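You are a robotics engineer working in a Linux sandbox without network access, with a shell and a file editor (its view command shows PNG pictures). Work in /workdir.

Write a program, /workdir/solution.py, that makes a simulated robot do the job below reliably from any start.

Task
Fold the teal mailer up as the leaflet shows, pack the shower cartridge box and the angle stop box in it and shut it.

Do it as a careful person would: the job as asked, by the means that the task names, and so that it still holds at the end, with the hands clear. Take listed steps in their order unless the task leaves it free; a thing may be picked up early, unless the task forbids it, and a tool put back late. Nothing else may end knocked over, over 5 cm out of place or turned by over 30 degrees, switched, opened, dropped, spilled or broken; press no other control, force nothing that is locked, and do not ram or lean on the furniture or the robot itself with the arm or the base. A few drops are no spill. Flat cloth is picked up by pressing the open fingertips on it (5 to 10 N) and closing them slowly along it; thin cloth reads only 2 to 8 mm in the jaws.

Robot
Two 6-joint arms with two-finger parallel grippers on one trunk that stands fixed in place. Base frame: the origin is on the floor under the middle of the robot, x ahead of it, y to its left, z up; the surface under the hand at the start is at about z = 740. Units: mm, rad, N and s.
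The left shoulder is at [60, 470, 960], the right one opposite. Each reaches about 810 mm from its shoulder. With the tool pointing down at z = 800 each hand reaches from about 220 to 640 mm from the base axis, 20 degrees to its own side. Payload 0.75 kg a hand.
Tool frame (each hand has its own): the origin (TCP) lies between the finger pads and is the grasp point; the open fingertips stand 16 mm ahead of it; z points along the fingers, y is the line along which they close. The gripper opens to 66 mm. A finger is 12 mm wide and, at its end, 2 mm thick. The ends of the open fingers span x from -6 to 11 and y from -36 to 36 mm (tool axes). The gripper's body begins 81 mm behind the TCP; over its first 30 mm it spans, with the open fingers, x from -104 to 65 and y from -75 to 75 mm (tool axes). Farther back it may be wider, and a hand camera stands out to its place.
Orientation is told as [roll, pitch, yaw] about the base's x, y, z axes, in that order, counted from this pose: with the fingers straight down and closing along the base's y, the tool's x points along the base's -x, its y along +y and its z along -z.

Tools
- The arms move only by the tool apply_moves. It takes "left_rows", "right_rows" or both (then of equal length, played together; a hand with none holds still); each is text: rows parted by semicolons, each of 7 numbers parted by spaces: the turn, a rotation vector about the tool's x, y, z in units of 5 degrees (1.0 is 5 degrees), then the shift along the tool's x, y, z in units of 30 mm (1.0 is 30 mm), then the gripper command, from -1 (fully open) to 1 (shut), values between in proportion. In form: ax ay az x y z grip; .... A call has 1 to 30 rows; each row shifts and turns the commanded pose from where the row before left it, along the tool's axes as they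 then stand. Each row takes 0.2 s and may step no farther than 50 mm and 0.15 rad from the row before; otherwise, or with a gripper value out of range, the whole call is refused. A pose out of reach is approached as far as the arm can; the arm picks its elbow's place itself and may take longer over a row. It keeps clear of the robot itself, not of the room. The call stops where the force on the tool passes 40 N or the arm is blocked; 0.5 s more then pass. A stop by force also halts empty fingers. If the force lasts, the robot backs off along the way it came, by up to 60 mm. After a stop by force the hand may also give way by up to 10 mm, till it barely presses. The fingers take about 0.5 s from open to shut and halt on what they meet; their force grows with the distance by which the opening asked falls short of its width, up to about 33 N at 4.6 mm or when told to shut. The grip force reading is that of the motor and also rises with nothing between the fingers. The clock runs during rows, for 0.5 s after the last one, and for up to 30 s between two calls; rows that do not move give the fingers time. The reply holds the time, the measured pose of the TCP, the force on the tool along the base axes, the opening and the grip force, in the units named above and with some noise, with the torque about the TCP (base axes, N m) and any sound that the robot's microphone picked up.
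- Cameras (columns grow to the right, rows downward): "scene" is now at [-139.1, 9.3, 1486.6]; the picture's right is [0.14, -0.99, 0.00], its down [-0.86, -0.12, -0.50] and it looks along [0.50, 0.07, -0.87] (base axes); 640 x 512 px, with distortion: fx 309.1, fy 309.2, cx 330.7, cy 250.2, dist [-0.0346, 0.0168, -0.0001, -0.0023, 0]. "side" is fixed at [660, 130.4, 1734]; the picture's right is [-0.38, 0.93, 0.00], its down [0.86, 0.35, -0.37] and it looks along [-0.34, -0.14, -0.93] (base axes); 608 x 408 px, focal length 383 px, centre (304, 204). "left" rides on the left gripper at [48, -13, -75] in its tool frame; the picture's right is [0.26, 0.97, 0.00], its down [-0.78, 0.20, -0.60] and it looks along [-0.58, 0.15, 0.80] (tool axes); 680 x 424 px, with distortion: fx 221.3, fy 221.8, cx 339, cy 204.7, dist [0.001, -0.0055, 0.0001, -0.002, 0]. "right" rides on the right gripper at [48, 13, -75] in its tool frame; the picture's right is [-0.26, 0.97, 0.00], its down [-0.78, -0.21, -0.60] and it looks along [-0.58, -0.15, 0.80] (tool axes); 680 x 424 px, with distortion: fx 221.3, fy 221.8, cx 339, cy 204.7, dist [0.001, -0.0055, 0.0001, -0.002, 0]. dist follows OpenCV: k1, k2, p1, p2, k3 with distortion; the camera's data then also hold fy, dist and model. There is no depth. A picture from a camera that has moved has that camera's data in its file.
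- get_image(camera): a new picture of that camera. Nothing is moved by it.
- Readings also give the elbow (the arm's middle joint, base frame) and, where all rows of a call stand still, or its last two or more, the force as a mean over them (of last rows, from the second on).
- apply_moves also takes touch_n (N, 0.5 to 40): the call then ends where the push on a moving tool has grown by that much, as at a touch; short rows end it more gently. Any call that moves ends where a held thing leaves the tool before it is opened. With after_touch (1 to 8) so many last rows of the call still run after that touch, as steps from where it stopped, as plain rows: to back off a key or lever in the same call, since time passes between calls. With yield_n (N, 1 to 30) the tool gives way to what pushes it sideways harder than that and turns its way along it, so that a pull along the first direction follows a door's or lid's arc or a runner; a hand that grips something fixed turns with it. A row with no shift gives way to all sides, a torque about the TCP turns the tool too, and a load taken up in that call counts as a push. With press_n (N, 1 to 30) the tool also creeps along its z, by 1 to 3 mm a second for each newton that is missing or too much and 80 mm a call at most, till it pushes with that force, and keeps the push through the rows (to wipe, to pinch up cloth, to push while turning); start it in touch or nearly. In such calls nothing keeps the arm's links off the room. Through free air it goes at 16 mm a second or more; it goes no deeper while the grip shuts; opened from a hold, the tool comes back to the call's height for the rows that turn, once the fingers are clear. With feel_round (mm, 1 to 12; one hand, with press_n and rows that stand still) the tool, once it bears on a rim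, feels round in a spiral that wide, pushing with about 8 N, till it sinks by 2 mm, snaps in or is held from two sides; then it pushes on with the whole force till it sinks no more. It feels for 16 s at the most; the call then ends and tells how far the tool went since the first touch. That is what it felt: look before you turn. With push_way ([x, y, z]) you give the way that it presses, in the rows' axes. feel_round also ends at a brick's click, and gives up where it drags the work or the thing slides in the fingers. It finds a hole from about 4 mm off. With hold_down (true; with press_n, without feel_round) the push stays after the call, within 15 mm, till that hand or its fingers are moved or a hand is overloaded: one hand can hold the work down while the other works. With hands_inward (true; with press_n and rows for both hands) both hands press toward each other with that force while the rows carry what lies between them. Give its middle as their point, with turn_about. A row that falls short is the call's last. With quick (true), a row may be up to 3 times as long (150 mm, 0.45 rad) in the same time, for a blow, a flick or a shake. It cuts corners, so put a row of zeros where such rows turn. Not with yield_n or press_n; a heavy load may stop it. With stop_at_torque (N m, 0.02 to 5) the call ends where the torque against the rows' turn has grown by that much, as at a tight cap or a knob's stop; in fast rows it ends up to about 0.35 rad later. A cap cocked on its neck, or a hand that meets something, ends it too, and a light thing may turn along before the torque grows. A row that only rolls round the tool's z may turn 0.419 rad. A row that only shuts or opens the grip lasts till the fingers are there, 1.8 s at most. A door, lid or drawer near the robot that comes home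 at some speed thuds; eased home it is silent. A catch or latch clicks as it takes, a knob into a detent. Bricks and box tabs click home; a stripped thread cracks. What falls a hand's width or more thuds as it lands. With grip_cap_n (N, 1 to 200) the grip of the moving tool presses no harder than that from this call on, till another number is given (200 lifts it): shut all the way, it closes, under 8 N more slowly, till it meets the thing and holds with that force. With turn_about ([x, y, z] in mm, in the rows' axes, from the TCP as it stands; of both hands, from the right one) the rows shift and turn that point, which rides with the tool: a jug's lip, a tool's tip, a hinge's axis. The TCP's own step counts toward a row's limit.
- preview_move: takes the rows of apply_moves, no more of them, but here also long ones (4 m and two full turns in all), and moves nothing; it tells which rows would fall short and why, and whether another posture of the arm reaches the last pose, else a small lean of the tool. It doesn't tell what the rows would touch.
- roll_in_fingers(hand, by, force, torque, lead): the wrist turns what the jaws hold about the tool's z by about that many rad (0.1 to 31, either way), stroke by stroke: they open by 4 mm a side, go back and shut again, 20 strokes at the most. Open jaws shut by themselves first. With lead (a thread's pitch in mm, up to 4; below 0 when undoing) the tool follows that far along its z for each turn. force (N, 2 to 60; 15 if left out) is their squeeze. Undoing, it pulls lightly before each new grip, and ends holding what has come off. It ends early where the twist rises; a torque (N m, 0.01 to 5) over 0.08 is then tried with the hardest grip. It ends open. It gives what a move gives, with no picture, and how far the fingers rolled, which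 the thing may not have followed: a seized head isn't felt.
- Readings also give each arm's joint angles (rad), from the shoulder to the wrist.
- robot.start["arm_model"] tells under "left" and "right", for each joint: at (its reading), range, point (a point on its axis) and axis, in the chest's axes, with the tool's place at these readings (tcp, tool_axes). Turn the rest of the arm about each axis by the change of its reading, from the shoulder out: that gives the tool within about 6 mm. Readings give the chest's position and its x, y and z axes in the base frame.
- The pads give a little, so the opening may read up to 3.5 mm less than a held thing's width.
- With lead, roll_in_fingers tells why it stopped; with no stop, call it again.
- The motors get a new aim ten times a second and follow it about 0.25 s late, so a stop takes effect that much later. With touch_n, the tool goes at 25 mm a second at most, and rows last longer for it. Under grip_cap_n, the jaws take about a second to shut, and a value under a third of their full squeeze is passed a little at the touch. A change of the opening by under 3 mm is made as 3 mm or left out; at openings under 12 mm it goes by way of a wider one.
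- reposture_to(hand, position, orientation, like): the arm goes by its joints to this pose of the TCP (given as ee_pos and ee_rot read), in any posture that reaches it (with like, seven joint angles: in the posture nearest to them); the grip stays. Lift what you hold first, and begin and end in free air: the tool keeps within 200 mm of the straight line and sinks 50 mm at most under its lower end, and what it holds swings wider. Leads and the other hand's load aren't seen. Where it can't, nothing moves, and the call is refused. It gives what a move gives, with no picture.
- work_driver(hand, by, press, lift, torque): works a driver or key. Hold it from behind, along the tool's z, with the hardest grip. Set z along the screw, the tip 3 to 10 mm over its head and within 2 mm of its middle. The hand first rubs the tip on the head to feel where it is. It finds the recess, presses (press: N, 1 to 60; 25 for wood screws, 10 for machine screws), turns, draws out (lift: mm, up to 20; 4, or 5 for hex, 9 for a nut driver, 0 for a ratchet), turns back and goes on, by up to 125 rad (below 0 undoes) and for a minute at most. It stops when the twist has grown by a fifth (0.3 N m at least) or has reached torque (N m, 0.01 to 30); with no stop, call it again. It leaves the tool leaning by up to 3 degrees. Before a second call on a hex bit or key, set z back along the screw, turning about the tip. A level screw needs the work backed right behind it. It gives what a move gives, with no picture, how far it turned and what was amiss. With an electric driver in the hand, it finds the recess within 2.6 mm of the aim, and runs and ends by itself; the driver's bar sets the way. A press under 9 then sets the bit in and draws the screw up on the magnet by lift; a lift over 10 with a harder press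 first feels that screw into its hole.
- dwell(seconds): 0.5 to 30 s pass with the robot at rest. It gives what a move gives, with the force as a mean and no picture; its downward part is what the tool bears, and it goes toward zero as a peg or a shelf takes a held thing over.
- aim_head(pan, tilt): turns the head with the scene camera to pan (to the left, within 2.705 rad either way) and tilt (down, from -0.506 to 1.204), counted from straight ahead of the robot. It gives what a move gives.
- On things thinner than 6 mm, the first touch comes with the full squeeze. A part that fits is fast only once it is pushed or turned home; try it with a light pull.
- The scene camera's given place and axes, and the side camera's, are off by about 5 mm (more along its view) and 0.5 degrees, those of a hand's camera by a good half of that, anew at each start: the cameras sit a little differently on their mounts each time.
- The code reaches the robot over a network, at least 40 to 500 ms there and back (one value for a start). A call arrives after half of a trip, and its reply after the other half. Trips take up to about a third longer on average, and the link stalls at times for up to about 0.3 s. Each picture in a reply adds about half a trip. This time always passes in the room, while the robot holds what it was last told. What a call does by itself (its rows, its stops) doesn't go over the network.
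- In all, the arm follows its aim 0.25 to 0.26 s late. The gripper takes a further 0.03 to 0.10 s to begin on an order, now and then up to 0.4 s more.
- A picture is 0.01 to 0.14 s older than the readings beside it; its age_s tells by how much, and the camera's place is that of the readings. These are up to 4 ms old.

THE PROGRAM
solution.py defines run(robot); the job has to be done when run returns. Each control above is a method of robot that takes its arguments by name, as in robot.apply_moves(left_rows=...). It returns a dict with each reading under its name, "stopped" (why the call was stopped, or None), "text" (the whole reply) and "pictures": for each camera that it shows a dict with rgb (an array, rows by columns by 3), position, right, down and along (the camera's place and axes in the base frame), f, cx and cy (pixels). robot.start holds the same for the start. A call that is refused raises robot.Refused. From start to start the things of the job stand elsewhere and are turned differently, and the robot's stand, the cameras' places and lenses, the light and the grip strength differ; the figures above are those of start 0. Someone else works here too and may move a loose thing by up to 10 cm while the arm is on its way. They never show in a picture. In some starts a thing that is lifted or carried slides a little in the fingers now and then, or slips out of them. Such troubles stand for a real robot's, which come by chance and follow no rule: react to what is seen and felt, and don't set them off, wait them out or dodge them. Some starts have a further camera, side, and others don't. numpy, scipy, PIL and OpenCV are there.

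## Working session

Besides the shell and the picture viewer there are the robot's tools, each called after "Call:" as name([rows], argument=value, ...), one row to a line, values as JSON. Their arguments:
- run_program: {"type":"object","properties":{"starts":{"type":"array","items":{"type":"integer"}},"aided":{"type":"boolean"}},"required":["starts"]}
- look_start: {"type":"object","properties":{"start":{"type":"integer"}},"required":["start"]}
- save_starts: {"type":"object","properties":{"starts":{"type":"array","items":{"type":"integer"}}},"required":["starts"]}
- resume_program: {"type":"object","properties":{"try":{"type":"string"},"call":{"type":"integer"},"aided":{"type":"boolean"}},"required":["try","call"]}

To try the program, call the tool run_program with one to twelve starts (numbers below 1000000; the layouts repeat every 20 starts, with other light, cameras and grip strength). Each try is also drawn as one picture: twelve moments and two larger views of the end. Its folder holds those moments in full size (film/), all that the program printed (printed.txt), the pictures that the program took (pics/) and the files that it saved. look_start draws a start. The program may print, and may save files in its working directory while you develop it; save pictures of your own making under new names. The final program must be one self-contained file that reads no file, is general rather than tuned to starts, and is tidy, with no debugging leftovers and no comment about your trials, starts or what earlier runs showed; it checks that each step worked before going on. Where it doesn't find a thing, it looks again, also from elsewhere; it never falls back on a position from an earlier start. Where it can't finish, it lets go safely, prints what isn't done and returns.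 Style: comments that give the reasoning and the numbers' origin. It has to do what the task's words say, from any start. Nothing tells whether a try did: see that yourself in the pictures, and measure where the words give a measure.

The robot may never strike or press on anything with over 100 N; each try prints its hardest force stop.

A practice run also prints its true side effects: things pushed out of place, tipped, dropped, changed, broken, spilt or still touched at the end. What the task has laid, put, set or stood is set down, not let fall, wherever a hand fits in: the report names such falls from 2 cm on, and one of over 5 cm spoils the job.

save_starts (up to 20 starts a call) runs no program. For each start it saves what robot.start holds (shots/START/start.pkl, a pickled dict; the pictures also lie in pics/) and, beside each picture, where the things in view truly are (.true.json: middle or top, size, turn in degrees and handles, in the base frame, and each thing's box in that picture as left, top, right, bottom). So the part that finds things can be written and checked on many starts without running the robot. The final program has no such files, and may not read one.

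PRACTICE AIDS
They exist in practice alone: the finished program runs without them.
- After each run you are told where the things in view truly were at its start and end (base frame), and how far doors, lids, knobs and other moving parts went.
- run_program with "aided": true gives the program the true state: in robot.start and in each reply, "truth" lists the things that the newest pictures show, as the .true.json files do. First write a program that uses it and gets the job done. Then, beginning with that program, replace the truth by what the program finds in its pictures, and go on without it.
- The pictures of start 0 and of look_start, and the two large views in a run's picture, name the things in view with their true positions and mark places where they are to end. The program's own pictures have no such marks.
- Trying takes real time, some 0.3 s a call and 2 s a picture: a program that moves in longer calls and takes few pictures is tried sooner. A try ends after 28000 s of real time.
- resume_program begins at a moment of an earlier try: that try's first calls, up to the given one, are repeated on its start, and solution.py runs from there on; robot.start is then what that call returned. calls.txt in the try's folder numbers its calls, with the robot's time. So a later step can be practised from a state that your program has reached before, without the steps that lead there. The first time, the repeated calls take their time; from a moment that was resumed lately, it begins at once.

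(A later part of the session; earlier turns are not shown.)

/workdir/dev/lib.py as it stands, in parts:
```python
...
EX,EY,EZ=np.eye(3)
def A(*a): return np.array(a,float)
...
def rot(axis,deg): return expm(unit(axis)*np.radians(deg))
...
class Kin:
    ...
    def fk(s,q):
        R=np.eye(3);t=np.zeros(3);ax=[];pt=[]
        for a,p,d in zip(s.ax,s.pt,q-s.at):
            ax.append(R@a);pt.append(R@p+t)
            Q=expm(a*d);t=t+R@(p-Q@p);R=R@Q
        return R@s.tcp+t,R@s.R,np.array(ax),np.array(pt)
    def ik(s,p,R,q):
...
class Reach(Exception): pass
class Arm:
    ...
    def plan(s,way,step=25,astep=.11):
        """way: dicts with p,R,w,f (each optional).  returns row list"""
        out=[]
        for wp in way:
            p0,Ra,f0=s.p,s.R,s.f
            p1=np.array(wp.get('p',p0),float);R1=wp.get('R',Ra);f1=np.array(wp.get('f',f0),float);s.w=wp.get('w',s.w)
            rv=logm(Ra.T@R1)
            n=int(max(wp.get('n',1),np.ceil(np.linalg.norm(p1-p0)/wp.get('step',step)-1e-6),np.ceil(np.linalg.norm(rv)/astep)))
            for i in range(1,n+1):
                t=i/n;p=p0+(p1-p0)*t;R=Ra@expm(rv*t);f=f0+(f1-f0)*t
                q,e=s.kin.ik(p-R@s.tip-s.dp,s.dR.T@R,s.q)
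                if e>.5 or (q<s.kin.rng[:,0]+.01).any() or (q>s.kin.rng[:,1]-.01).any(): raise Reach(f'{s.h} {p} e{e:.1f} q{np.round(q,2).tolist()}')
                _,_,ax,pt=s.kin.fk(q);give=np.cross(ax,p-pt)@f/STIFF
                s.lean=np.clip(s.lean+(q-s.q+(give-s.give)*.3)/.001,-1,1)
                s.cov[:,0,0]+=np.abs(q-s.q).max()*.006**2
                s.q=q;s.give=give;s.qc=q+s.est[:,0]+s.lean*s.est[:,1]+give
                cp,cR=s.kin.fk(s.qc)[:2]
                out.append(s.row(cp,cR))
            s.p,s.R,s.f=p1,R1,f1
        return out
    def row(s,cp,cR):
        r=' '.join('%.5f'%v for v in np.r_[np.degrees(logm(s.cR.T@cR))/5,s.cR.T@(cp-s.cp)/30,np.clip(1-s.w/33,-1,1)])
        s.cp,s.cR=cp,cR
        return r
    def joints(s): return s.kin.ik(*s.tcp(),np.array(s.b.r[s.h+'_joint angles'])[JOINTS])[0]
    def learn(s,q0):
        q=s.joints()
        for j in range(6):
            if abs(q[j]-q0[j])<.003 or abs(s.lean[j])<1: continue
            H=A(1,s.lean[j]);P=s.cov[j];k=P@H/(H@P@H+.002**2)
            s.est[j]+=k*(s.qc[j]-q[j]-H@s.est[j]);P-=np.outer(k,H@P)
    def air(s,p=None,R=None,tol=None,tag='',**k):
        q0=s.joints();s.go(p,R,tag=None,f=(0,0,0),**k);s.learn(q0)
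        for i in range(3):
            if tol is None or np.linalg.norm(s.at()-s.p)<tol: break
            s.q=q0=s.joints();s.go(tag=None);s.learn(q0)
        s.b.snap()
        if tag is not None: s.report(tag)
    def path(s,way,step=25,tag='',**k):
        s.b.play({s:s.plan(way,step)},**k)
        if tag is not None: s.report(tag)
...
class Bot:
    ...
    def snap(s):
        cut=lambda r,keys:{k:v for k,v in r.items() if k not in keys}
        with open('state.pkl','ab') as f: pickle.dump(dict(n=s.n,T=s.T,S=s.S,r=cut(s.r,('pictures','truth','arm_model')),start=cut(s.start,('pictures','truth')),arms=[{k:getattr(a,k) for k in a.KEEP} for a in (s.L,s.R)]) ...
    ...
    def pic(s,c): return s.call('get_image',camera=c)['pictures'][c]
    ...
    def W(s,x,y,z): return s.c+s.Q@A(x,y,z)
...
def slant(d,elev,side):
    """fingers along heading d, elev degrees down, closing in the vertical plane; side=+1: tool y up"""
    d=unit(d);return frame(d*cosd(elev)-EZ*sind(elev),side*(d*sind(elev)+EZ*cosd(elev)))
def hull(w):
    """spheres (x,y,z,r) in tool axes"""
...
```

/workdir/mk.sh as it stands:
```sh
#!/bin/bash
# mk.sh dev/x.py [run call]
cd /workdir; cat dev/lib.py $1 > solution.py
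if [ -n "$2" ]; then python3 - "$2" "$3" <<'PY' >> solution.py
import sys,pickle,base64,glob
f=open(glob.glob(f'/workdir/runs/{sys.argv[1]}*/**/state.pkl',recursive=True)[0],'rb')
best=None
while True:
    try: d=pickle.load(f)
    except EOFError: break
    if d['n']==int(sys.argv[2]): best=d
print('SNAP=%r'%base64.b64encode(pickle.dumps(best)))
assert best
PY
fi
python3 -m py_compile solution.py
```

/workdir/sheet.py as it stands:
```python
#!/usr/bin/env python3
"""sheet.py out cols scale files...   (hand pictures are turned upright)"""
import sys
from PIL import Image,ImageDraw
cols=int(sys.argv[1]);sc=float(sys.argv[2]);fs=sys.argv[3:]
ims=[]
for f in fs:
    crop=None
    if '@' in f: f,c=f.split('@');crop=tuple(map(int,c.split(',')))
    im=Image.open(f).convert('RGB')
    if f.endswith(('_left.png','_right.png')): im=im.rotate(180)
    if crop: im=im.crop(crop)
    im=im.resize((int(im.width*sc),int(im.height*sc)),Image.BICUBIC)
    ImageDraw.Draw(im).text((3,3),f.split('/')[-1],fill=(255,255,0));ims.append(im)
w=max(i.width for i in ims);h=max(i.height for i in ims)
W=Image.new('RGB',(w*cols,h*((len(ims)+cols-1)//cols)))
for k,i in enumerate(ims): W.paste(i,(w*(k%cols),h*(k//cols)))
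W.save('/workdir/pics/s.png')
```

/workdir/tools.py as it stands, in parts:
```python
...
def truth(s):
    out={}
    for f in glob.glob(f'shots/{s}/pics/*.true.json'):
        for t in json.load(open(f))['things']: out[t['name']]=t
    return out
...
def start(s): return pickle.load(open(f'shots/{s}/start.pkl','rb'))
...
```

```bash
cd /workdir; ls start0/pics shots/6/pics runs/012_start6 runs/012_start6/film; cat runs/012_start6/printed.txt | head -80; python3 -c "
from tools import *
t=truth(6)
for k,v in t.items(): print(k,{a:b for a,b in v.items() if a not in('name','box')})
"
```

```text
runs/012_start6:
calls.txt
film
film.png
pics
printed.txt
solution.py
state.pkl

runs/012_start6/film:
00_0s.png
01_11s.png
02_21s.png
03_33s.png
04_44s.png
05_56s.png
06_61s.png
07_73s.png
08_84s.png
09_95s.png
10_106s.png
11_118s.png

shots/6/pics:
000_left.json
000_left.png
000_left.true.json
000_right.json
000_right.png
000_right.true.json
000_scene.json
000_scene.png
000_scene.true.json
000_side.json
000_side.png
000_side.true.json

start0/pics:
000_left.json
000_left.png
000_right.json
000_right.png
000_scene.json
000_scene.png
000_side.json
000_side.png
#8 l  [-55.4 -25.8   2.5] e [-0.4 -0.8  2. ] F [-2.5  2.1  3.4]   M=(391 -81 741 y-11 t0)
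#18 r dn [  34.3 -110.5   -4. ] e [-0.7  2.5  2. ] F [-4.8 -4.9  9. ]   
#22 r in [  37.1 -107.9   -4.4] e [ 2.8 -4.9 -0.4] F [-4.8 -8.7  9.2]   
#24 r == 35 7 [ 30.6 -94.5  13.1] e [-6.9  8.9  3.5] F [ 1.3  0.7 -3.3]   M=(391 -80 741 y-11 t0)
[]
#32 r dn [  36.  -111.4   -0.7] e [1.  1.6 3.3] F [-4.2 -7.3 11.3] w30.3  
#38 r in [  39.9 -103.5   -0.8] e [ 3.9 -4.6 -0.1] F [-5.3 -7.9  9.7] w30.3  
#40 r == 62 7 [ 32.6 -87.5  18.3] e [-7.4 13.4  6.5] F [ 0.5 -1.  -3. ] w29.9  F=1
[]
#47 r dn [  35.2 -110.7    0.3] e [0.2 2.3 2.3] F [-3.7 -4.4  6.1] w50.3  
#51 r in [  36.4 -108.     0.2] e [ 1.2 -4.8 -0.1] F [-5.5 -9.7  9.8] w50.3  
#53 r == 75 7 [ 28.4 -81.6  19.6] e [-4.3 16.   6.2] F [-0.3 -1.  -3.7] w50.0  
[]
#60 r dn [  35.5 -110.5    0.3] e [0.5 2.5 2.3] F [-4.3 -5.3  6.6] w50.0  
#63 r in [  35.7 -110.2    0.1] e [ 0.2 -4.7 -0.2] F [-6.2 -9.1  9.6] w50.3  
#65 r == 75 12 [ 22.5 -73.2  22.8] e [-9.4 24.1  8.9] F [ 0.8  1.1 -2.4] w50.0  F=0 M=(391 -79 741 y-10 t0)
[]
#72 r dn [  34.9 -110.8    0.1] e [-0.1  2.2  2.1] F [-3.  -4.8  6.3] w50.3  
#77 r in [  36.9 -106.     0.1] e [ 2.  -5.3  0. ] F [-3.7 -6.2  5.4] w50.3  
#79 r == 75 4 [ 33.4 -88.9  19.6] e [-1.3  9.5  6.3] F [-0.2 -1.1 -2.9] w50.0  
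[]
#85 r dn [  37.3 -109.5    1.8] e [2.3 3.5 1.8] F [-1.5 -1.3  1.7]   
#93 r in [ 36.9 -98.2  -0.2] e [-0.3 -6.3 -2. ] F [-4.5 -7.8  3.3]   
#95 r == 83 7 [ 32.4 -82.6  18.5] e [-4.7 13.5  5.8] F [-0.8  0.2 -2.4]   M=(391 -78 741 y-10 t0)
[]
#100 r dn [  37.8 -110.6    6.2] e [2.8 2.4 2.2] F [-0.6 -0.9  1.9] w29.9  
#114 r in none [ 38.3 -81.5   3.1] e [ 0.5 -3.4 -3.1] F [-3.1 -4.6  1.3] w29.9  
#116 r == 50 7 [ 23.5 -55.5  26.7] e [-6.6 11.2  6.9] F [-0.1 -0.  -3.1] w29.9  
[]
M=(391 -78 741 y-10 t0)
teal mailer {'centre': [391.0, -81.0, 741.0], 'size': [186.0, 103.0, 3.0], 'yaw': -11.0, 'tilt': 0, 'foot_top_z': [740.0, 743.0]}
shower cartridge box {'centre': [489.0, 262.0, 757.0], 'size': [80.0, 36.0, 34.0], 'yaw': -20.0, 'tilt': 0, 'foot_top_z': [740.0, 774.0]}
teal mailer inside {'top': [392.0, -77.0, 743.0], 'size': [142.0, 76.0], 'yaw': -11.0}
angle stop box {'centre': [365.0, -397.0, 756.0], 'size': [58.0, 44.0, 32.0], 'yaw': -121.0, 'tilt': 0, 'foot_top_z': [740.0, 772.0]}
teal mailer left lid wing {'centre': [322.0, 89.0, 741.0], 'handles': [[308.0, 102.0, 741.0]], 'moves': 'turns', 'axis': [0.19, 0.98, 0.0], 'pivot': [339.0, 83.0, 741.0], 'now': 0.0, 'shut_open': [90.0, 0.0]}
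teal mailer lid {'centre': [420.0, 69.0, 741.0], 'moves': 'turns', 'axis': [0.98, -0.19, 0.0], 'pivot': [410.0, 20.0, 741.0], 'now': -0.0, 'shut_open': [90.0, 0.0]}
teal mailer left back ear {'centre': [295.0, 15.0, 741.0], 'handles': [[278.0, 14.0, 741.0]], 'moves': 'turns', 'axis': [0.19, 0.98, 0.0], 'pivot': [318.0, 13.0, 741.0], 'now': 0.0, 'shut_open': [90.0, 0.0]}
teal mailer tuck flap {'centre': [434.0, 139.0, 741.0], 'handles': [[436.0, 153.0, 741.0]], 'moves': 'turns', 'axis': [0.98, -0.19, 0.0], 'pivot': [429.0, 118.0, 741.0], 'now': -0.0, 'shut_open': [90.0, 0.0]}
teal mailer back wall {'centre': [406.0, -5.0, 741.0], 'moves': 'turns', 'axis': [0.98, -0.19, 0.0], 'pivot': [401.0, -30.0, 741.0], 'now': -0.0, 'shut_open': [90.0, 0.0]}
teal mailer left outer wall {'centre': [274.0, -58.0, 741.0], 'moves': 'turns', 'axis': [0.19, 0.98, 0.0], 'pivot': [300.0, -63.0, 741.0], 'now': -0.0, 'shut_open': [90.0, 0.0]}
teal mailer left wall top {'centre': [246.0, -53.0, 741.0], 'moves': 'turns', 'axis': [0.19, 0.98, 0.0], 'pivot': [250.0, -54.0, 741.0], 'now': -0.0, 'shut_open': [90.0, 0.0]}
teal mailer right lid wing {'centre': [519.0, 51.0, 741.0], 'handles': [[536.0, 59.0, 741.0]], 'moves': 'turns', 'axis': [-0.19, -0.98, 0.0], 'pivot': [500.0, 52.0, 741.0], 'now': 0.0, 'shut_open': [90.0, 0.0]}
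teal mailer left inner wall {'centre': [219.0, -48.0, 741.0], 'handles': [[201.0, -44.0, 741.0]], 'moves': 'turns', 'axis': [0.19, 0.98, 0.0], 'pivot': [243.0, -52.0, 741.0], 'now': -0.0, 'shut_open': [90.0, 0.0]}
teal mailer right back ear {'centre': [516.0, -27.0, 741.0], 'handles': [[532.0, -35.0, 741.0]], 'moves': 'turns', 'axis': [-0.19, -0.98, 0.0], 'pivot': [494.0, -21.0, 741.0], 'now': 0.0, 'shut_open': [90.0, 0.0]}
teal mailer left front ear {'centre': [267.0, -134.0, 741.0], 'handles': [[251.0, -127.0, 741.0]], 'moves': 'turns', 'axis': [0.19, 0.98, 0.0], 'pivot': [288.0, -140.0, 741.0], 'now': -0.0, 'shut_open': [90.0, 0.0]}
teal mailer front wall {'centre': [377.0, -156.0, 741.0], 'moves': 'turns', 'axis': [-0.98, 0.19, 0.0], 'pivot': [382.0, -131.0, 741.0], 'now': 0.0, 'shut_open': [90.0, 0.0]}
```

View /workdir/start0/pics/000_scene.png

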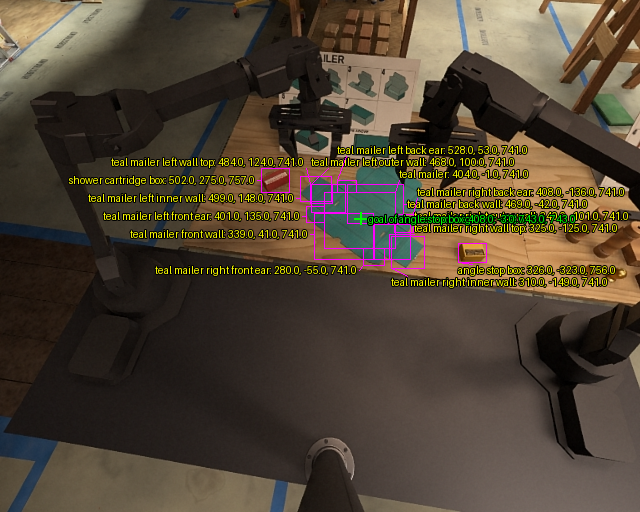

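View /workdir/runs/012_start6/film.png

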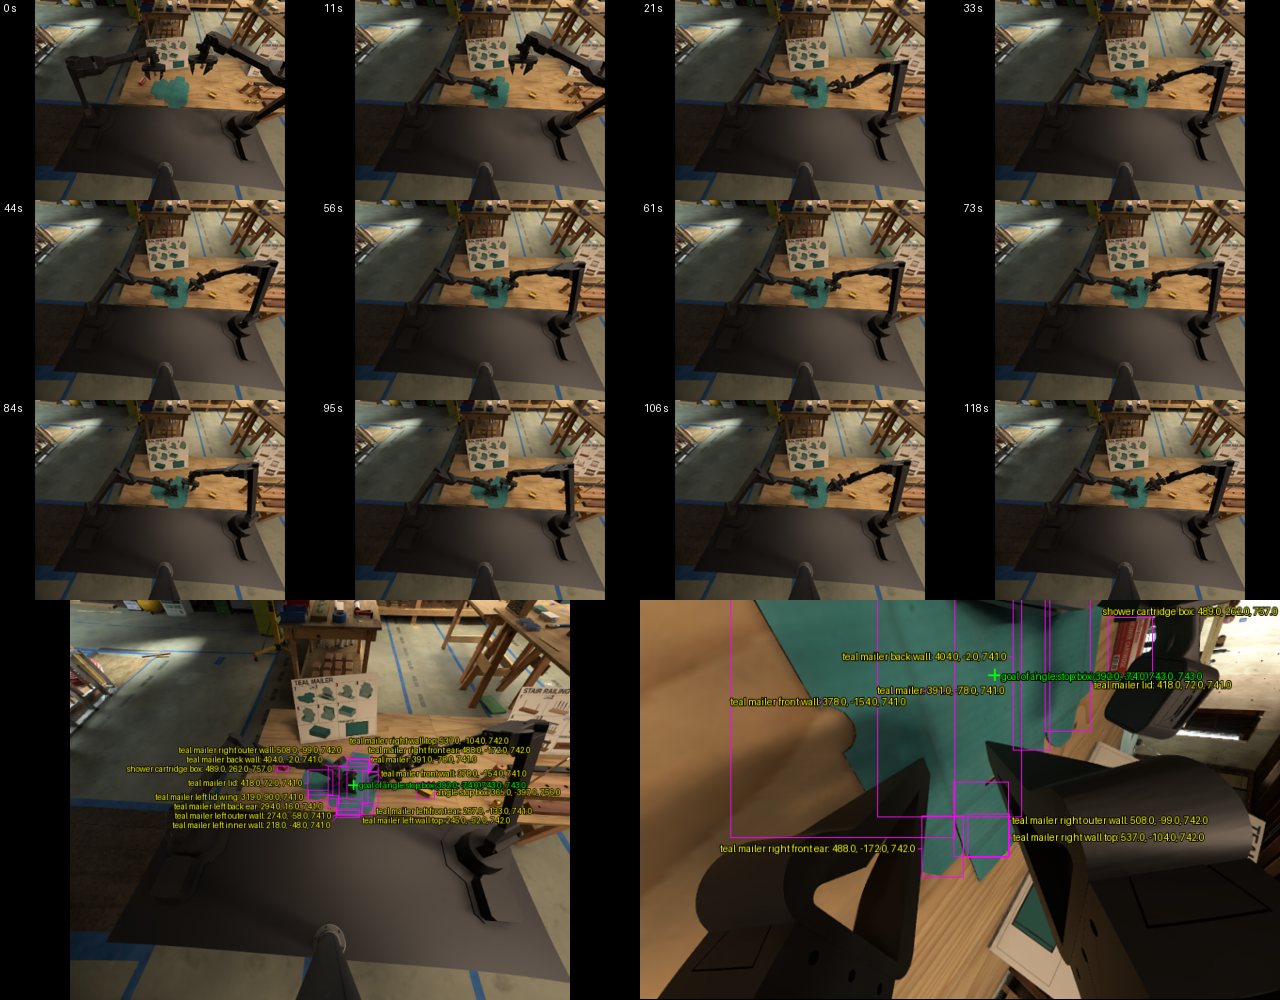

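```bash
cd /workdir; ls runs/*/pics | head -60; ls pics; cat runs/007_start6/printed.txt | tail -40; cat runs/011_start6/printed.txt | tail -40
```

```text
runs/002_start0/pics:
000_left.json
000_left.png
000_right.json
000_right.png
000_scene.json
000_scene.png
000_side.json
000_side.png
017_left.json
017_left.png
019_left.json
019_left.png
022_left.json
022_left.png
024_left.json
024_left.png
026_left.json
026_left.png
028_left.json
028_left.png
032_left.json
032_left.png
034_left.json
034_left.png
038_scene.json
038_scene.png
039_side.json
039_side.png

runs/003_start6/pics:
000_left.json
000_left.png
000_right.json
000_right.png
000_scene.json
000_scene.png
000_side.json
000_side.png
015_right.json
015_right.png
016_side.json
016_side.png
017_scene.json
017_scene.png
029_right.json
029_right.png
040_right.json
040_right.png
041_side.json
041_side.png

runs/004_start6/pics:
000_left.json
000_left.png
000_right.json
000_right.png
000_scene.json
000_scene.png
000_side.json
m0.png
m1.png
s.png
#1 l  p [346.8 -83.9 873.8] e [-2.8  0.2  0.6] F [-4.1  5.8  0.1] w 0.0   M=(391 -81 741 y-11 t0) 
#2 l  p [348.8 -85.6 781.8] e [-0.8 -1.5  3.6] F [-1.4  1.6  1.9] w 0.0    
#3 l  p [347.8 -83.7 761.2] e [-1.8  0.4 23. ] F [ 1.1 -2.2 -2.3] w 0.0 STOP row 5 (left hand): the force on the tool changed by as much   
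#4 l  p [352.4 -92.1 755.4] e [ 4.6 -8.4 -5.8] F [-4.1  6.8 14.5] w 0.0   M=(396 -88 741 y-10 t0) 
#5 r  p [ 333.2 -208.7  928.1] e [-0.3  3.4  3.3] F [1.  1.3 1.6] w 66.0   M=(398 -92 741 y-10 t0) 
#6 r  p [ 336.6 -186.6  801.4] e [-1.2  0.8  1.6] F [-1.7 -2.4  2.7] w 66.0    
#7 r  p [ 337.6 -186.   772.2] e [-0.2  1.4 12.4] F [-1.5 -2.5  3.9] w 65.3 STOP row 8 (right hand): the force on the tool changed by as muc   
#8 r in p [ 351.9 -181.9  772.4] e [ 10.8 -15.6   0.2] F [ -4.3 -15.4  11.2] w 66.0   lbe=0 lo=0 F=0 M=(401 -89 741 y-10 t0) 
#9 r lift p [ 349.1 -178.6  787.2] e [  7.7 -14.3 -13. ] F [ 3.4 -7.8 -7.4] w 66.0   F=16 
#10 r off p [ 336.8 -185.7  796.5] e [-0.3  3.3 -3.7] F [ 2.8  1.9 -4.2] w 66.0   F=0 
#11 r  p [ 335.6 -187.   772.5] e [-2.2  0.4  1.7] F [-3.2 -2.5  5.8] w 66.0    
#12 r under p [ 359.2 -172.5  772.2] e [ 15.3 -19.5   1.4] F [ -5.4 -18.8  12.4] w 66.0   lo=0 rbe=0 F=0 ro=0 M=(407 -79 742 y-9 t0) 
#13 r fold 50 p [ 343.3 -144.7  799.6] e [-2.7 -3.7 -8.5] F [-1.  -0.9 -3.2] w 66.0   F=0 M=(407 -79 741 y-9 t0) 
#14 r rel p [ 342.7 -157.5  775. ] e [-0.   2.3  4. ] F [-1.7 -2.   6.2] w 65.6   F=-0 
#15 r fold 75 p [ 347.1 -129.9  806.2] e [-1.5 -3.7 -5. ] F [-1.1 -1.4 -1.5] w 66.0   M=(407 -80 741 y-9 t0) 
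#16 r rel p [ 341.5 -157.9  774.7] e [-1.2  2.   3.1] F [-1.7 -1.4  5.2] w 66.0    
#17 r fold 95 p [ 350.2 -116.2  808.7] e [-0.6 -2.1 -0.1] F [-2.6 -2.6  1.9] w 66.0    
#18 r rel p [ 341.5 -158.5  776. ] e [-1.2  1.7  1.8] F [-0.5 -0.1  2.9] w 66.0    
M=(407 -81 741 y-9 t0)
#20 r fold 115 p [ 351.5 -107.4  802.6] e [-1.2 -4.2  0.3] F [-2.5 -2.9  1.6] w 66.0    
#21 r rel p [ 341.6 -158.6  775.2] e [-1.1  1.3  3.6] F [-1.7 -1.8  5.3] w 66.0    
#23 r fold 135 p [355.  -98.9 795.8] e [ 0.8 -3.9  3.3] F [-3.2 -3.6  5.2] w 66.0    
#24 r rel p [ 341.9 -158.4  776.2] e [-0.8  1.8  2. ] F [-0.4 -0.3  2.7] w 66.0    
M=(408 -82 741 y-9 t0)
#27 r fold 155 p [358.5 -95.7 794.4] e [ 3.5 -5.4 13.8] F [-15.6 -26.4  24.9] w 66.0   lo=0 F=0 M=(409 -81 741 y-9 t0) 
#28 r rel p [ 342.1 -158.6  775. ] e [-0.6  1.3  3.4] F [-0.8 -0.6  3.9] w 66.0   F=0 M=(410 -81 741 y-9 t0) 
lw=0 lid=-0 lbe=0 tk=-0 B=0 lo=0 lt=-0 rw=0 li=-0 rbe=0 lfe=0 F=0 ro=0 rfe=0 rt=-0 M=(410 -81 741 y-9 t0)
#1 l  [-38.4 -23.  117.8] e [ 1.6  2.  -2.2] F [-4.1  4.4  0.8]   M=(391 -81 741 y-11 t0)
#5 l  [-39.2 -25.5  10.5] e [ 0.8 -0.5 -1.5] F [ 3.2 -2.4 -3.8]   
#12 l feel [-39.4 -26.5  -2.2] e [ 0.6 -1.5  3.3] F [-4.   3.3  5. ]   
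#13 l  [-39.2 -26.6  -3.2] e [ 0.2 -0.1 -1. ] F [ 2.9 -2.7 22. ]   
#14 r  [ -42.6 -149.4  148.7] e [-2.6  0.6 -1.3] F [0.8 0.4 2.7] w25.2  
#16 r  [ -40.3 -111.4    7.5] e [-0.3  0.6 -0.5] F [-2.4 -2.8  3.3] w25.2  
#22 r feel [ -40.1 -109.4   -0.9] e [-0.1  2.6  3.1] F [-3.5 -4.2  6.8] w25.2  
#23 r  [ -39.8 -109.2   -1. ] e [ 0.3  0.2 -0.1] F [-0.7 -1.9  4.7] w24.5  
#24 r  [ -39.  -107.8   -0.9] e [ 1.1 -2.3  0. ] F [-4.1 -7.5  7. ] w25.2  
#25 r  [ -38.  -104.1   -0.8] e [ 2.1 -2.6  0.1] F [-3.6 -7.5  5.9] w25.2  
#26 r  [ -37.6 -103.2   -0.8] e [ 2.4 -5.7  0.1] F [ -5.7 -16.1  17.5] w25.8  
#27 r  [ -37.4 -102.6   -0.4] e [0.3 0.5 0.4] F [ -1.  -12.1  -0.1] w26.9  M=(391 -80 741 y-11 t0)
#28 r 10 [ -37.6 -101.8    7.1] e [-0.2  0.1 -1.2] F [ -0.  -12.4  -5.2] w26.9  F=8
#29 r 20 [-41.2 -84.   26.6] e [-3.9 15.6  9.9] F [ 0.1 -0.4 -2.8] w25.2  F=0
#30 r 30 [-42.7 -82.6  31.7] e [-5.4 13.4  7. ] F [-0.5 -0.2 -4. ] w25.2  
#31 r 40 [-43.4 -79.8  36.4] e [-6.1 11.1  4.6] F [-0.7 -0.6 -3. ] w25.2  
#33 r off [ -43.2 -103.7   37.6] e [0.2 1.1 1.3] F [ 3.   3.9 -2. ] w25.2  
[[ 2.1 -8.9  7.3 10.1 -2.8 -6.2]
 [ 4.2 11.   6.3  1.5  1.1  4.2]] [[-3.8 -1.  -1.  -5.2  1.6  1.6]
 [ 4.6 11.4  8.   0.1  2.5  0.6]]
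M=(391 -80 741 y-11 t0)
```

```bash
cd /workdir; python3 sheet.py 2 1 pics/m0.png pics/m1.png; python3 -c "
from PIL import Image
print(Image.open('pics/m0.png').size,Image.open('pics/m1.png').size)"; cat shots/6/pics/000_left.json; nproc; python3 -c "import cv2,scipy,numpy,sys;print(cv2.__version__,scipy.__version__,numpy.__version__,sys.version)"; python3 -c "
from tools import *
s=start(6);print(s.keys());print(s['arm_model']['left'])"
```

```text
(2200, 1875) (2000, 1500)
{"position": [290.3, 87.0, 1046.9], "right": [-0.2527, 0.9673, 0.0204], "down": [0.7841, 0.1924, 0.5901], "along": [0.5669, 0.1651, -0.8071], "f": 221.3, "cx": 339.0, "cy": 204.7, "fy": 221.8, "dist": [0.001, -0.0055, 0.0001, -0.002, 0], "model": "radial", "age_s": 0.024}2
4.12.0 1.16.1 2.3.5 3.13.15 (main, Aug  5 2026, 12:25:43) [GCC 15.3.0]
dict_keys(['stopped', 'text', 'time_s', 'left_ee_pos', 'left_ee_rot', 'left_ft_force', 'left_moment', 'left_opening', 'left_finger_force', 'left_joint angles', 'left_elbow', 'right_ee_pos', 'right_ee_rot', 'right_ft_force', 'right_moment', 'right_opening', 'right_finger_force', 'right_joint angles', 'right_elbow', 'chest position', 'chest axes', 'head pan, tilt', 'pictures', 'arm_model'])
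{'at': [0.92537, 0.39095, 0.0, 1.32488, -0.00017, 1.4474, 0.92223], 'range': [[-3.05433, 3.05433], [-1.81514, 1.22173], [0.0, 0.0], [0.03491, 3.10669], [-3.05433, 3.05433], [-1.8326, 2.19911], [-3.05433, 3.05433]], 'point': [[60.0, 470.0, -48.0], [60.0, 470.0, 0.0], [60.0, 470.0, 0.0], [161.9, 334.7, 254.7], [280.9, 176.6, 225.7], [340.5, 97.6, 211.3], [339.1, 99.4, 106.6]], 'axis': [[0.0, 0.0, -1.0], [0.7988, 0.6016, 0.0], [0.0, 0.0, 0.0], [0.7988, 0.6016, 0.0], [-0.5952, 0.7904, 0.1446], [0.7989, 0.6015, 0.0002], [0.0129, -0.0175, 0.9998]], 'slides': [False, False, False, False, False, False, False], 'tcp': [338.0, 101.0, 11.6], 'tool_axes': [[-0.9999, 0.0023, 0.0121], [0.0025, 0.9998, 0.0175], [-0.0121, 0.0175, -0.9998]]}
```

View /workdir/pics/s.png

```text
read_image /workdir/pics/s.png failed: ret.returncode=1, ret.stderr=b'convert: the picture is 4400x1875 pixels; each side may be at most 4096\n'
```

```bash
cd /workdir; python3 sheet.py 2 0.4 pics/m0.png pics/m1.png
```

```text
(no output)
```

View /workdir/pics/s.png

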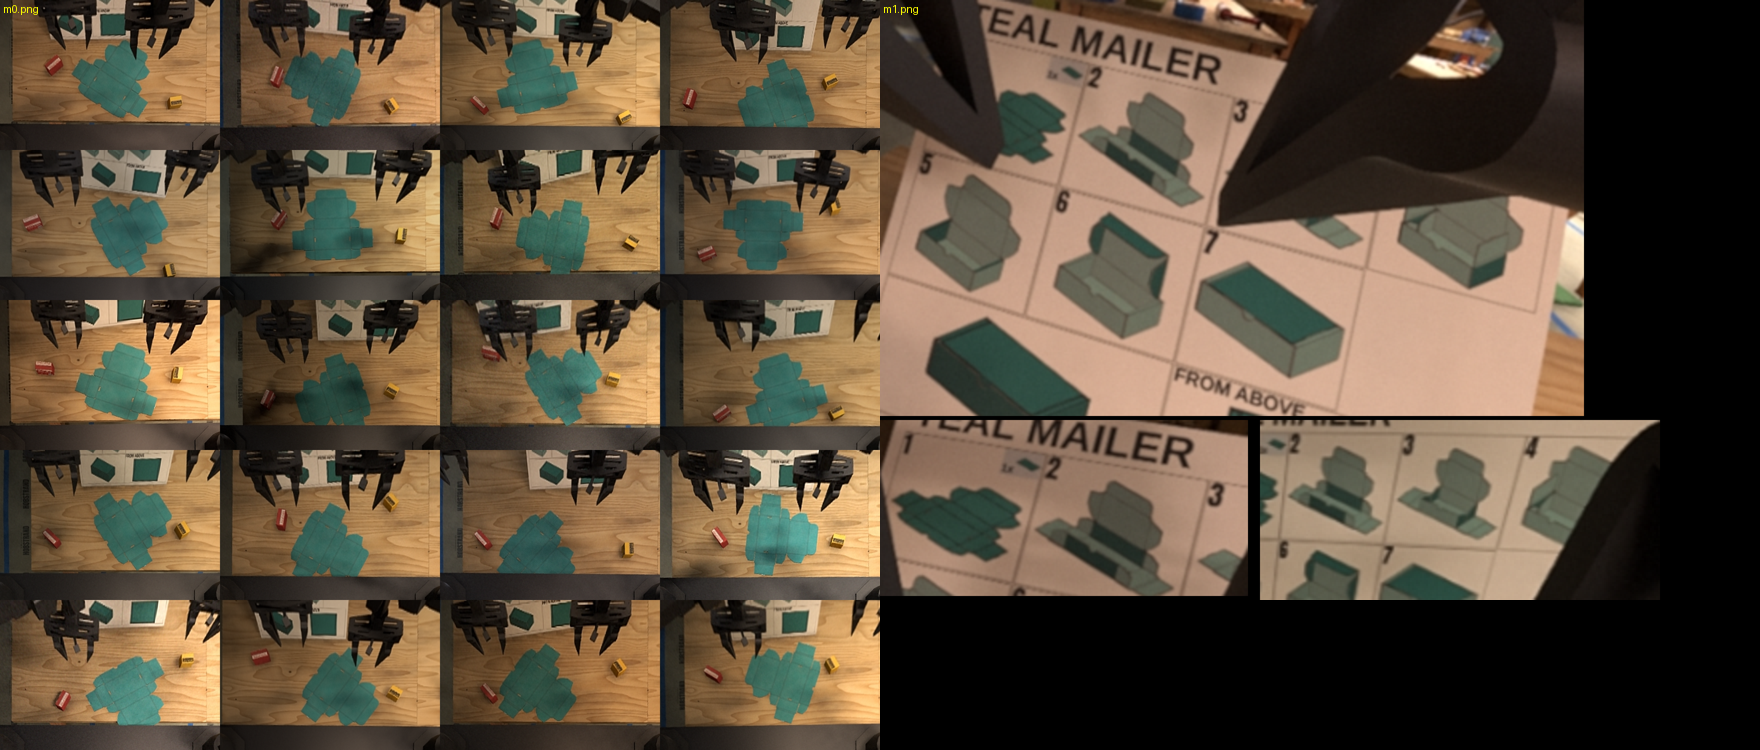

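```bash
cd /workdir; cat > dev/p5.py <<'E'
def main(b):
    L,R=b.L,b.R;W=b.W
    rng=np.random.default_rng(1)
    log=[]
    R.air(A(300,-400,950),slant(EY,80,1),tag=None)
    for a,s in ((L,-1),(R,1)):
        a.air(A(380,-s*150,950),slant(EY*s,80,s),tag=None)
        n=0
        while n<22:
            hd=rng.uniform(-50,50) if n%3 else rng.uniform(-10,10)
            Q=slant(rot(EZ,hd)@EY*s,rng.uniform(35,90),s)
            if n%4==3: Q=Q@rot(EZ,s*rng.uniform(-90,90))
            p=W(0,40,0)+A(rng.uniform(-110,30),-s*rng.uniform(0,130),rng.uniform(40,170))
            H=hull(66);c=p-Q@a.tip+H[:,:3]@Q.T
            if (c[:,2]-H[:,3]).min()<775 or (c[:,0]-H[:,3]).min()<200 or (c[:,0]+H[:,3]).max()>590: continue
            k={x:np.copy(getattr(a,x)) for x in a.KEEP}
            try: a.plan([dict(p=p,R=Q)]);ok=True
            except Reach: ok=False
            for x,v in k.items(): setattr(a,x,v if v.ndim else float(v))
            if not ok: continue
            a.air(p,Q,tag=None,w=[66,66,0,30][n%4]);n+=1
            b.pic(a.h)
        a.air(A(380,-s*150,950),slant(EY*s,80,s),tag=None)
        a.air(A(300,-s*400,950),tag=None)
    b.pic('scene')
E
./mk.sh dev/p5.py; python3 dry.py 6
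```

```text
dry ok   ** CLOSE 35 {'left jointjump': np.float64(-1.8)}
   ** CLOSE 37 {'left jointjump': np.float64(-0.7)}
   ** CLOSE 41 {'left jointjump': np.float64(-0.6)}
   ** CLOSE 43 {'left jointjump': np.float64(-0.4)}
   ** CLOSE 52 {'right jointjump': np.float64(-0.5)}
   ** CLOSE 54 {'right jointjump': np.float64(-0.4)}
   ** CLOSE 60 {'right jointjump': np.float64(-0.4)}
   ** CLOSE 78 {'right jointjump': np.float64(-0.9)}
   ** CLOSE 82 {'right jointjump': np.float64(-0.5)}
   ** CLOSE 94 {'right jointjump': np.float64(-0.4)}
```

```bash
cd /workdir; python3 - <<'E'
s=open('dev/lib.py').read()
s=s.replace("if e>.5 or (q<s.kin.rng","if e>.5 or np.abs(q-s.q).max()>.3 or (q<s.kin.rng")
open('dev/lib.py','w').write(s)
E
sed -i 's/try: a.plan(\[dict(p=p,R=Q)\]);ok=True/try: a.plan([dict(p=p,R=Q)]);ok=a.q[4]>.15/' dev/p5.py
./mk.sh dev/p5.py; python3 dry.py 6;python3 dry.py 5
```

```text
M=(391 -81 741 y-11 t0)

air(A(380,-s*150,950),slant(EY*s,80,s),tag=None)
    ~~~~~^^^^^^^^^^^^^^^^^^^^^^^^^^^^^^^^^^^^^^^^^^^^^
  File "solution.py", line 93, in air
    q0=s.joints();s.go(p,R,tag=None,f=(0,0,0),**k);s.learn(q0)
                  ~~~~^^^^^^^^^^^^^^^^^^^^^^^^^^^^
  File "solution.py", line 105, in go
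    s.path([k],step,tag)
    ~~~~~~^^^^^^^^^^^^^^
  File "solution.py", line 100, in path
    s.b.play({s:s.plan(way,step)},**k)
                ~~~~~~^^^^^^^^^^
  File "solution.py", line 72, in plan
    if e>.5 or np.abs(q-s.q).max()>.3 or (q<s.kin.rng[:,0]+.01).any() or (q>s.kin.rng[:,1]-.01).any(): raise Reach(f'{s.h} {p} e{e:.1f} q{np.round(q,2).tolist()}')
                                                                                                       ^^^^^^^^^^^^^^^^^^^^^^^^^^^^^^^^^^^^^^^^^^^^^^^^^^^^^^^^^^^^
Reach: right [374.7 -96.8 853.1] e0.0 q[0.66, 0.37, 1.91, 0.96, 0.62, -0.05]

dry ok
```

```bash
cd /workdir; python3 - <<'E'
s=open('dev/lib.py').read()
s=s.replace("    def row(s,cp,cR):","""    def jplan(s,p,R,w=None):
        q1,e=s.kin.ik(p-R@s.tip-s.dp,s.dR.T@R,s.q)
        if e>.5 or (q1<s.kin.rng[:,0]+.01).any() or (q1>s.kin.rng[:,1]-.01).any(): raise Reach(f'{s.h} {p} e{e:.1f} q{np.round(q1,2).tolist()}')
        q0=s.q.copy();n=int(np.abs(q1-q0).max()/.07)+1;way=[]
        for i in range(1,n+1):
            P,Q=s.kin.fk(q0+(q1-q0)*i/n)[:2];Q=s.dR@Q;way.append(dict(p=P+s.dp+Q@s.tip,R=Q,w=s.w if w is None else w,f=(0,0,0)))
        return way
    def swing(s,p,R,w=None,tag=None):
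        q0=s.joints();s.path(s.jplan(p,R,w),step=40,tag=tag);s.learn(q0);s.b.snap()
    def row(s,cp,cR):""")
open('dev/lib.py','w').write(s)
s=open('dev/p5.py').read()
s=s.replace("a.air(A(380,-s*150,950),slant(EY*s,80,s),tag=None)","a.swing(A(380,-s*150,950),slant(EY*s,80,s))")
open('dev/p5.py','w').write(s)
E
./mk.sh dev/p5.py; python3 dry.py 6;python3 dry.py 5
```

```text
dry ok
dry ok
```

Call:
run_program(starts=[6,5], aided=true)

```text
start 6: the program ran to its end; ended at 132 s after 96 calls; force stops 0; side effects: none; picture: runs/013_start6/film.png
truly, at the start (base frame, mm): teal mailer middle [391.0, -81.0, 741.0], turned -11.0 degrees; shower cartridge box middle [489.0, 262.0, 757.0], turned -20.0 degrees; teal mailer inside top [392.0, -77.0, 743.0], turned -11.0 degrees; angle stop box middle [365.0, -397.0, 756.0], turned -121.0 degrees; teal mailer left lid wing middle [322.0, 89.0, 741.0], turned to 0.0 degrees (shut 90.0, open 0.0); teal mailer lid middle [420.0, 69.0, 741.0], turned to -0.0 degrees (shut 90.0, open 0.0); teal mailer left back ear middle [295.0, 15.0, 741.0], turned to 0.0 degrees (shut 90.0, open 0.0); teal mailer tuck flap middle [434.0, 139.0, 741.0], turned to -0.0 degrees (shut 90.0, open 0.0); teal mailer back wall middle [406.0, -5.0, 741.0], turned to -0.0 degrees (shut 90.0, open 0.0); teal mailer left outer wall middle [274.0, -58.0, 741.0], turned to -0.0 degrees (shut 90.0, open 0.0); teal mailer left wall top middle [246.0, -53.0, 741.0], turned to -0.0 degrees (shut 90.0, open 0.0); teal mailer right lid wing middle [519.0, 51.0, 741.0], turned to 0.0 degrees (shut 90.0, open 0.0); teal mailer left inner wall middle [219.0, -48.0, 741.0], turned to -0.0 degrees (shut 90.0, open 0.0); teal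 mailer right back ear middle [516.0, -27.0, 741.0], turned to 0.0 degrees (shut 90.0, open 0.0); teal mailer left front ear middle [267.0, -134.0, 741.0], turned to -0.0 degrees (shut 90.0, open 0.0); teal mailer front wall middle [377.0, -156.0, 741.0], turned to 0.0 degrees (shut 90.0, open 0.0)
truly, at the end (base frame, mm): teal mailer middle [391.0, -81.0, 741.0], turned -11.0 degrees; shower cartridge box middle [489.0, 262.0, 757.0], turned -20.0 degrees; teal mailer inside top [392.0, -77.0, 743.0], turned -11.0 degrees; angle stop box middle [365.0, -397.0, 756.0], turned -121.0 degrees; teal mailer front wall middle [377.0, -156.0, 741.0], turned to 0.0 degrees (shut 90.0, open 0.0); teal mailer left front ear middle [267.0, -134.0, 741.0], turned to -0.0 degrees (shut 90.0, open 0.0); turned post middle [430.0, -685.0, 805.0], turned -90.0 degrees; ball finial middle [310.0, -690.0, 762.0], turned -90.0 degrees; teal mailer right front ear middle [487.0, -176.0, 741.0], turned to -0.0 degrees (shut 90.0, open 0.0); teal mailer tuck flap middle [434.0, 139.0, 741.0], turned to -0.0 degrees (shut 90.0, open 0.0); teal mailer left lid wing middle [322.0, 89.0, 741.0], turned to 0.0 degrees (shut 90.0, open 0.0); turned post middle [390.0, -755.0, 805.0], turned -90.0 degrees; teal mailer left outer wall middle [274.0, -58.0, 741.0], turned to -0.0 degrees (shut 90.0, open 0.0); teal mailer left wall top middle [246.0, -53.0, 741.0], turned to -0.0 degrees (shut 90.0, open 0.0); teal mailer lid middle [420.0, 69.0, 741.0], turned to -0.0 degrees (shut 90.0, open 0.0); teal mailer left inner wall middle [219.0, -48.0, 741.0], turned to -0.0 degrees (shut 90.0, open 0.0)
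truly, parts that move: teal mailer left lid wing turns from 90 (shut) to 0 (open) degrees: 0 at the start, 0 to 0 on the way, 0 at the end; teal mailer lid turns from 90 (shut) to 0 (open) degrees: -0 at the start, -0 to -0 on the way, -0 at the end; teal mailer left back ear turns from 90 (shut) to 0 (open) degrees: 0 at the start, 0 to 0 on the way, 0 at the end; teal mailer tuck flap turns from 90 (shut) to 0 (open) degrees: -0 at the start, -0 to -0 on the way, -0 at the end; teal mailer back wall turns from 90 (shut) to 0 (open) degrees: -0 at the start, -0 to -0 on the way, -0 at the end; teal mailer left outer wall turns from 90 (shut) to 0 (open) degrees: -0 at the start, -0 to -0 on the way, -0 at the end; teal mailer left wall top turns from 90 (shut) to 0 (open) degrees: -0 at the start, -0 to -0 on the way, -0 at the end; teal mailer right lid wing turns from 90 (shut) to 0 (open) degrees: 0 at the start, 0 to 0 on the way, 0 at the end
M=(391 -81 741 y-11 t0)

start 5: the program ran to its end; ended at 153 s after 96 calls; force stops 0; side effects: none; picture: runs/013_start5/film.png
truly, at the start (base frame, mm): teal mailer middle [402.0, -22.0, 741.0], turned -88.0 degrees; shower cartridge box middle [488.0, 238.0, 757.0], turned -36.0 degrees; teal mailer inside top [406.0, -22.0, 743.0], turned -88.0 degrees; angle stop box middle [405.0, -358.0, 756.0], turned 173.0 degrees; teal mailer right inner wall middle [407.0, -198.0, 741.0], turned to 0.0 degrees (shut 90.0, open 0.0); teal mailer left front ear middle [323.0, 88.0, 741.0], turned to -0.0 degrees (shut 90.0, open 0.0); teal mailer right wall top middle [406.0, -170.0, 741.0], turned to -0.0 degrees (shut 90.0, open 0.0); teal mailer right outer wall middle [405.0, -141.0, 741.0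], turned to -0.0 degrees (shut 90.0, open 0.0); teal mailer right front ear middle [330.0, -137.0, 741.0], turned to -0.0 degrees (shut 90.0, open 0.0); teal mailer left wall top middle [398.0, 126.0, 741.0], turned to -0.0 degrees (shut 90.0, open 0.0); teal mailer left inner wall middle [397.0, 154.0, 741.0], turned to 0.0 degrees (shut 90.0, open 0.0); teal mailer left outer wall middle [398.0, 97.0, 741.0], turned to -0.0 degrees (shut 90.0, open 0.0); teal mailer right back ear middle [481.0, -132.0, 741.0], turned to 0.0 degrees (shut 90.0, open 0.0); teal mailer front wall middle [325.0, -24.0, 741.0], turned to 0.0 degrees (shut 90.0, open 0.0); teal mailer left back ear middle [474.0, 92.0, 741.0], turned to 0.0 degrees (shut 90.0, open 0.0); teal mailer right lid wing middle [558.0, -118.0, 741.0], turned to 0.0 degrees (shut 90.0, open 0.0)
truly, at the end (base frame, mm): teal mailer middle [402.0, -22.0, 741.0], turned -88.0 degrees; shower cartridge box middle [488.0, 238.0, 757.0], turned -36.0 degrees; teal mailer inside top [406.0, -22.0, 743.0], turned -88.0 degrees; angle stop box middle [405.0, -358.0, 756.0], turned 173.0 degrees; turned post middle [430.0, -635.0, 805.0], turned -90.0 degrees; ball finial middle [310.0, -640.0, 762.0], turned -90.0 degrees; teal mailer right inner wall middle [407.0, -198.0, 741.0], turned to 0.0 degrees (shut 90.0, open 0.0); teal mailer right wall top middle [406.0, -170.0, 741.0], turned to -0.0 degrees (shut 90.0, open 0.0); teal mailer left inner wall middle [397.0, 154.0, 741.0], turned to 0.0 degrees (shut 90.0, open 0.0); teal mailer right front ear middle [330.0, -137.0, 741.0], turned to -0.0 degrees (shut 90.0, open 0.0); teal mailer right outer wall middle [405.0, -141.0, 741.0], turned to -0.0 degrees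 (shut 90.0, open 0.0); turned post middle [390.0, -705.0, 805.0], turned -90.0 degrees; teal mailer left wall top middle [398.0, 126.0, 741.0], turned to -0.0 degrees (shut 90.0, open 0.0); teal mailer left front ear middle [323.0, 88.0, 741.0], turned to -0.0 degrees (shut 90.0, open 0.0); teal mailer left outer wall middle [398.0, 97.0, 741.0], turned to -0.0 degrees (shut 90.0, open 0.0); teal mailer right back ear middle [481.0, -132.0, 741.0], turned to 0.0 degrees (shut 90.0, open 0.0)
truly, parts that move: teal mailer right inner wall turns from 90 (shut) to 0 (open) degrees: 0 at the start, 0 to 0 on the way, 0 at the end; teal mailer left front ear turns from 90 (shut) to 0 (open) degrees: -0 at the start, -0 to -0 on the way, -0 at the end; teal mailer right wall top turns from 90 (shut) to 0 (open) degrees: -0 at the start, -0 to -0 on the way, -0 at the end; teal mailer right outer wall turns from 90 (shut) to 0 (open) degrees: -0 at the start, -0 to -0 on the way, -0 at the end; teal mailer right front ear turns from 90 (shut) to 0 (open) degrees: -0 at the start, -0 to -0 on the way, -0 at the end; teal mailer left wall top turns from 90 (shut) to 0 (open) degrees: -0 at the start, -0 to -0 on the way, -0 at the end; teal mailer left inner wall turns from 90 (shut) to 0 (open) degrees: 0 at the start, 0 to 0 on the way, 0 at the end; teal mailer left outer wall turns from 90 (shut) to 0 (open) degrees: -0 at the start, -0 to -0 on the way, -0 at the end
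M=(402 -22 741 y-88 t0)
```

```bash
cd /workdir; ls runs/013_start5/pics/*.png | wc -l; python3 sheet.py 3 0.75 $(ls runs/013_start5/pics/*_left.png | sed -n '2p;4p;5p;9p;12p;16p') $(ls runs/013_start6/pics/*_right.png | sed -n '2p;5p;9p')
```

```text
49
```

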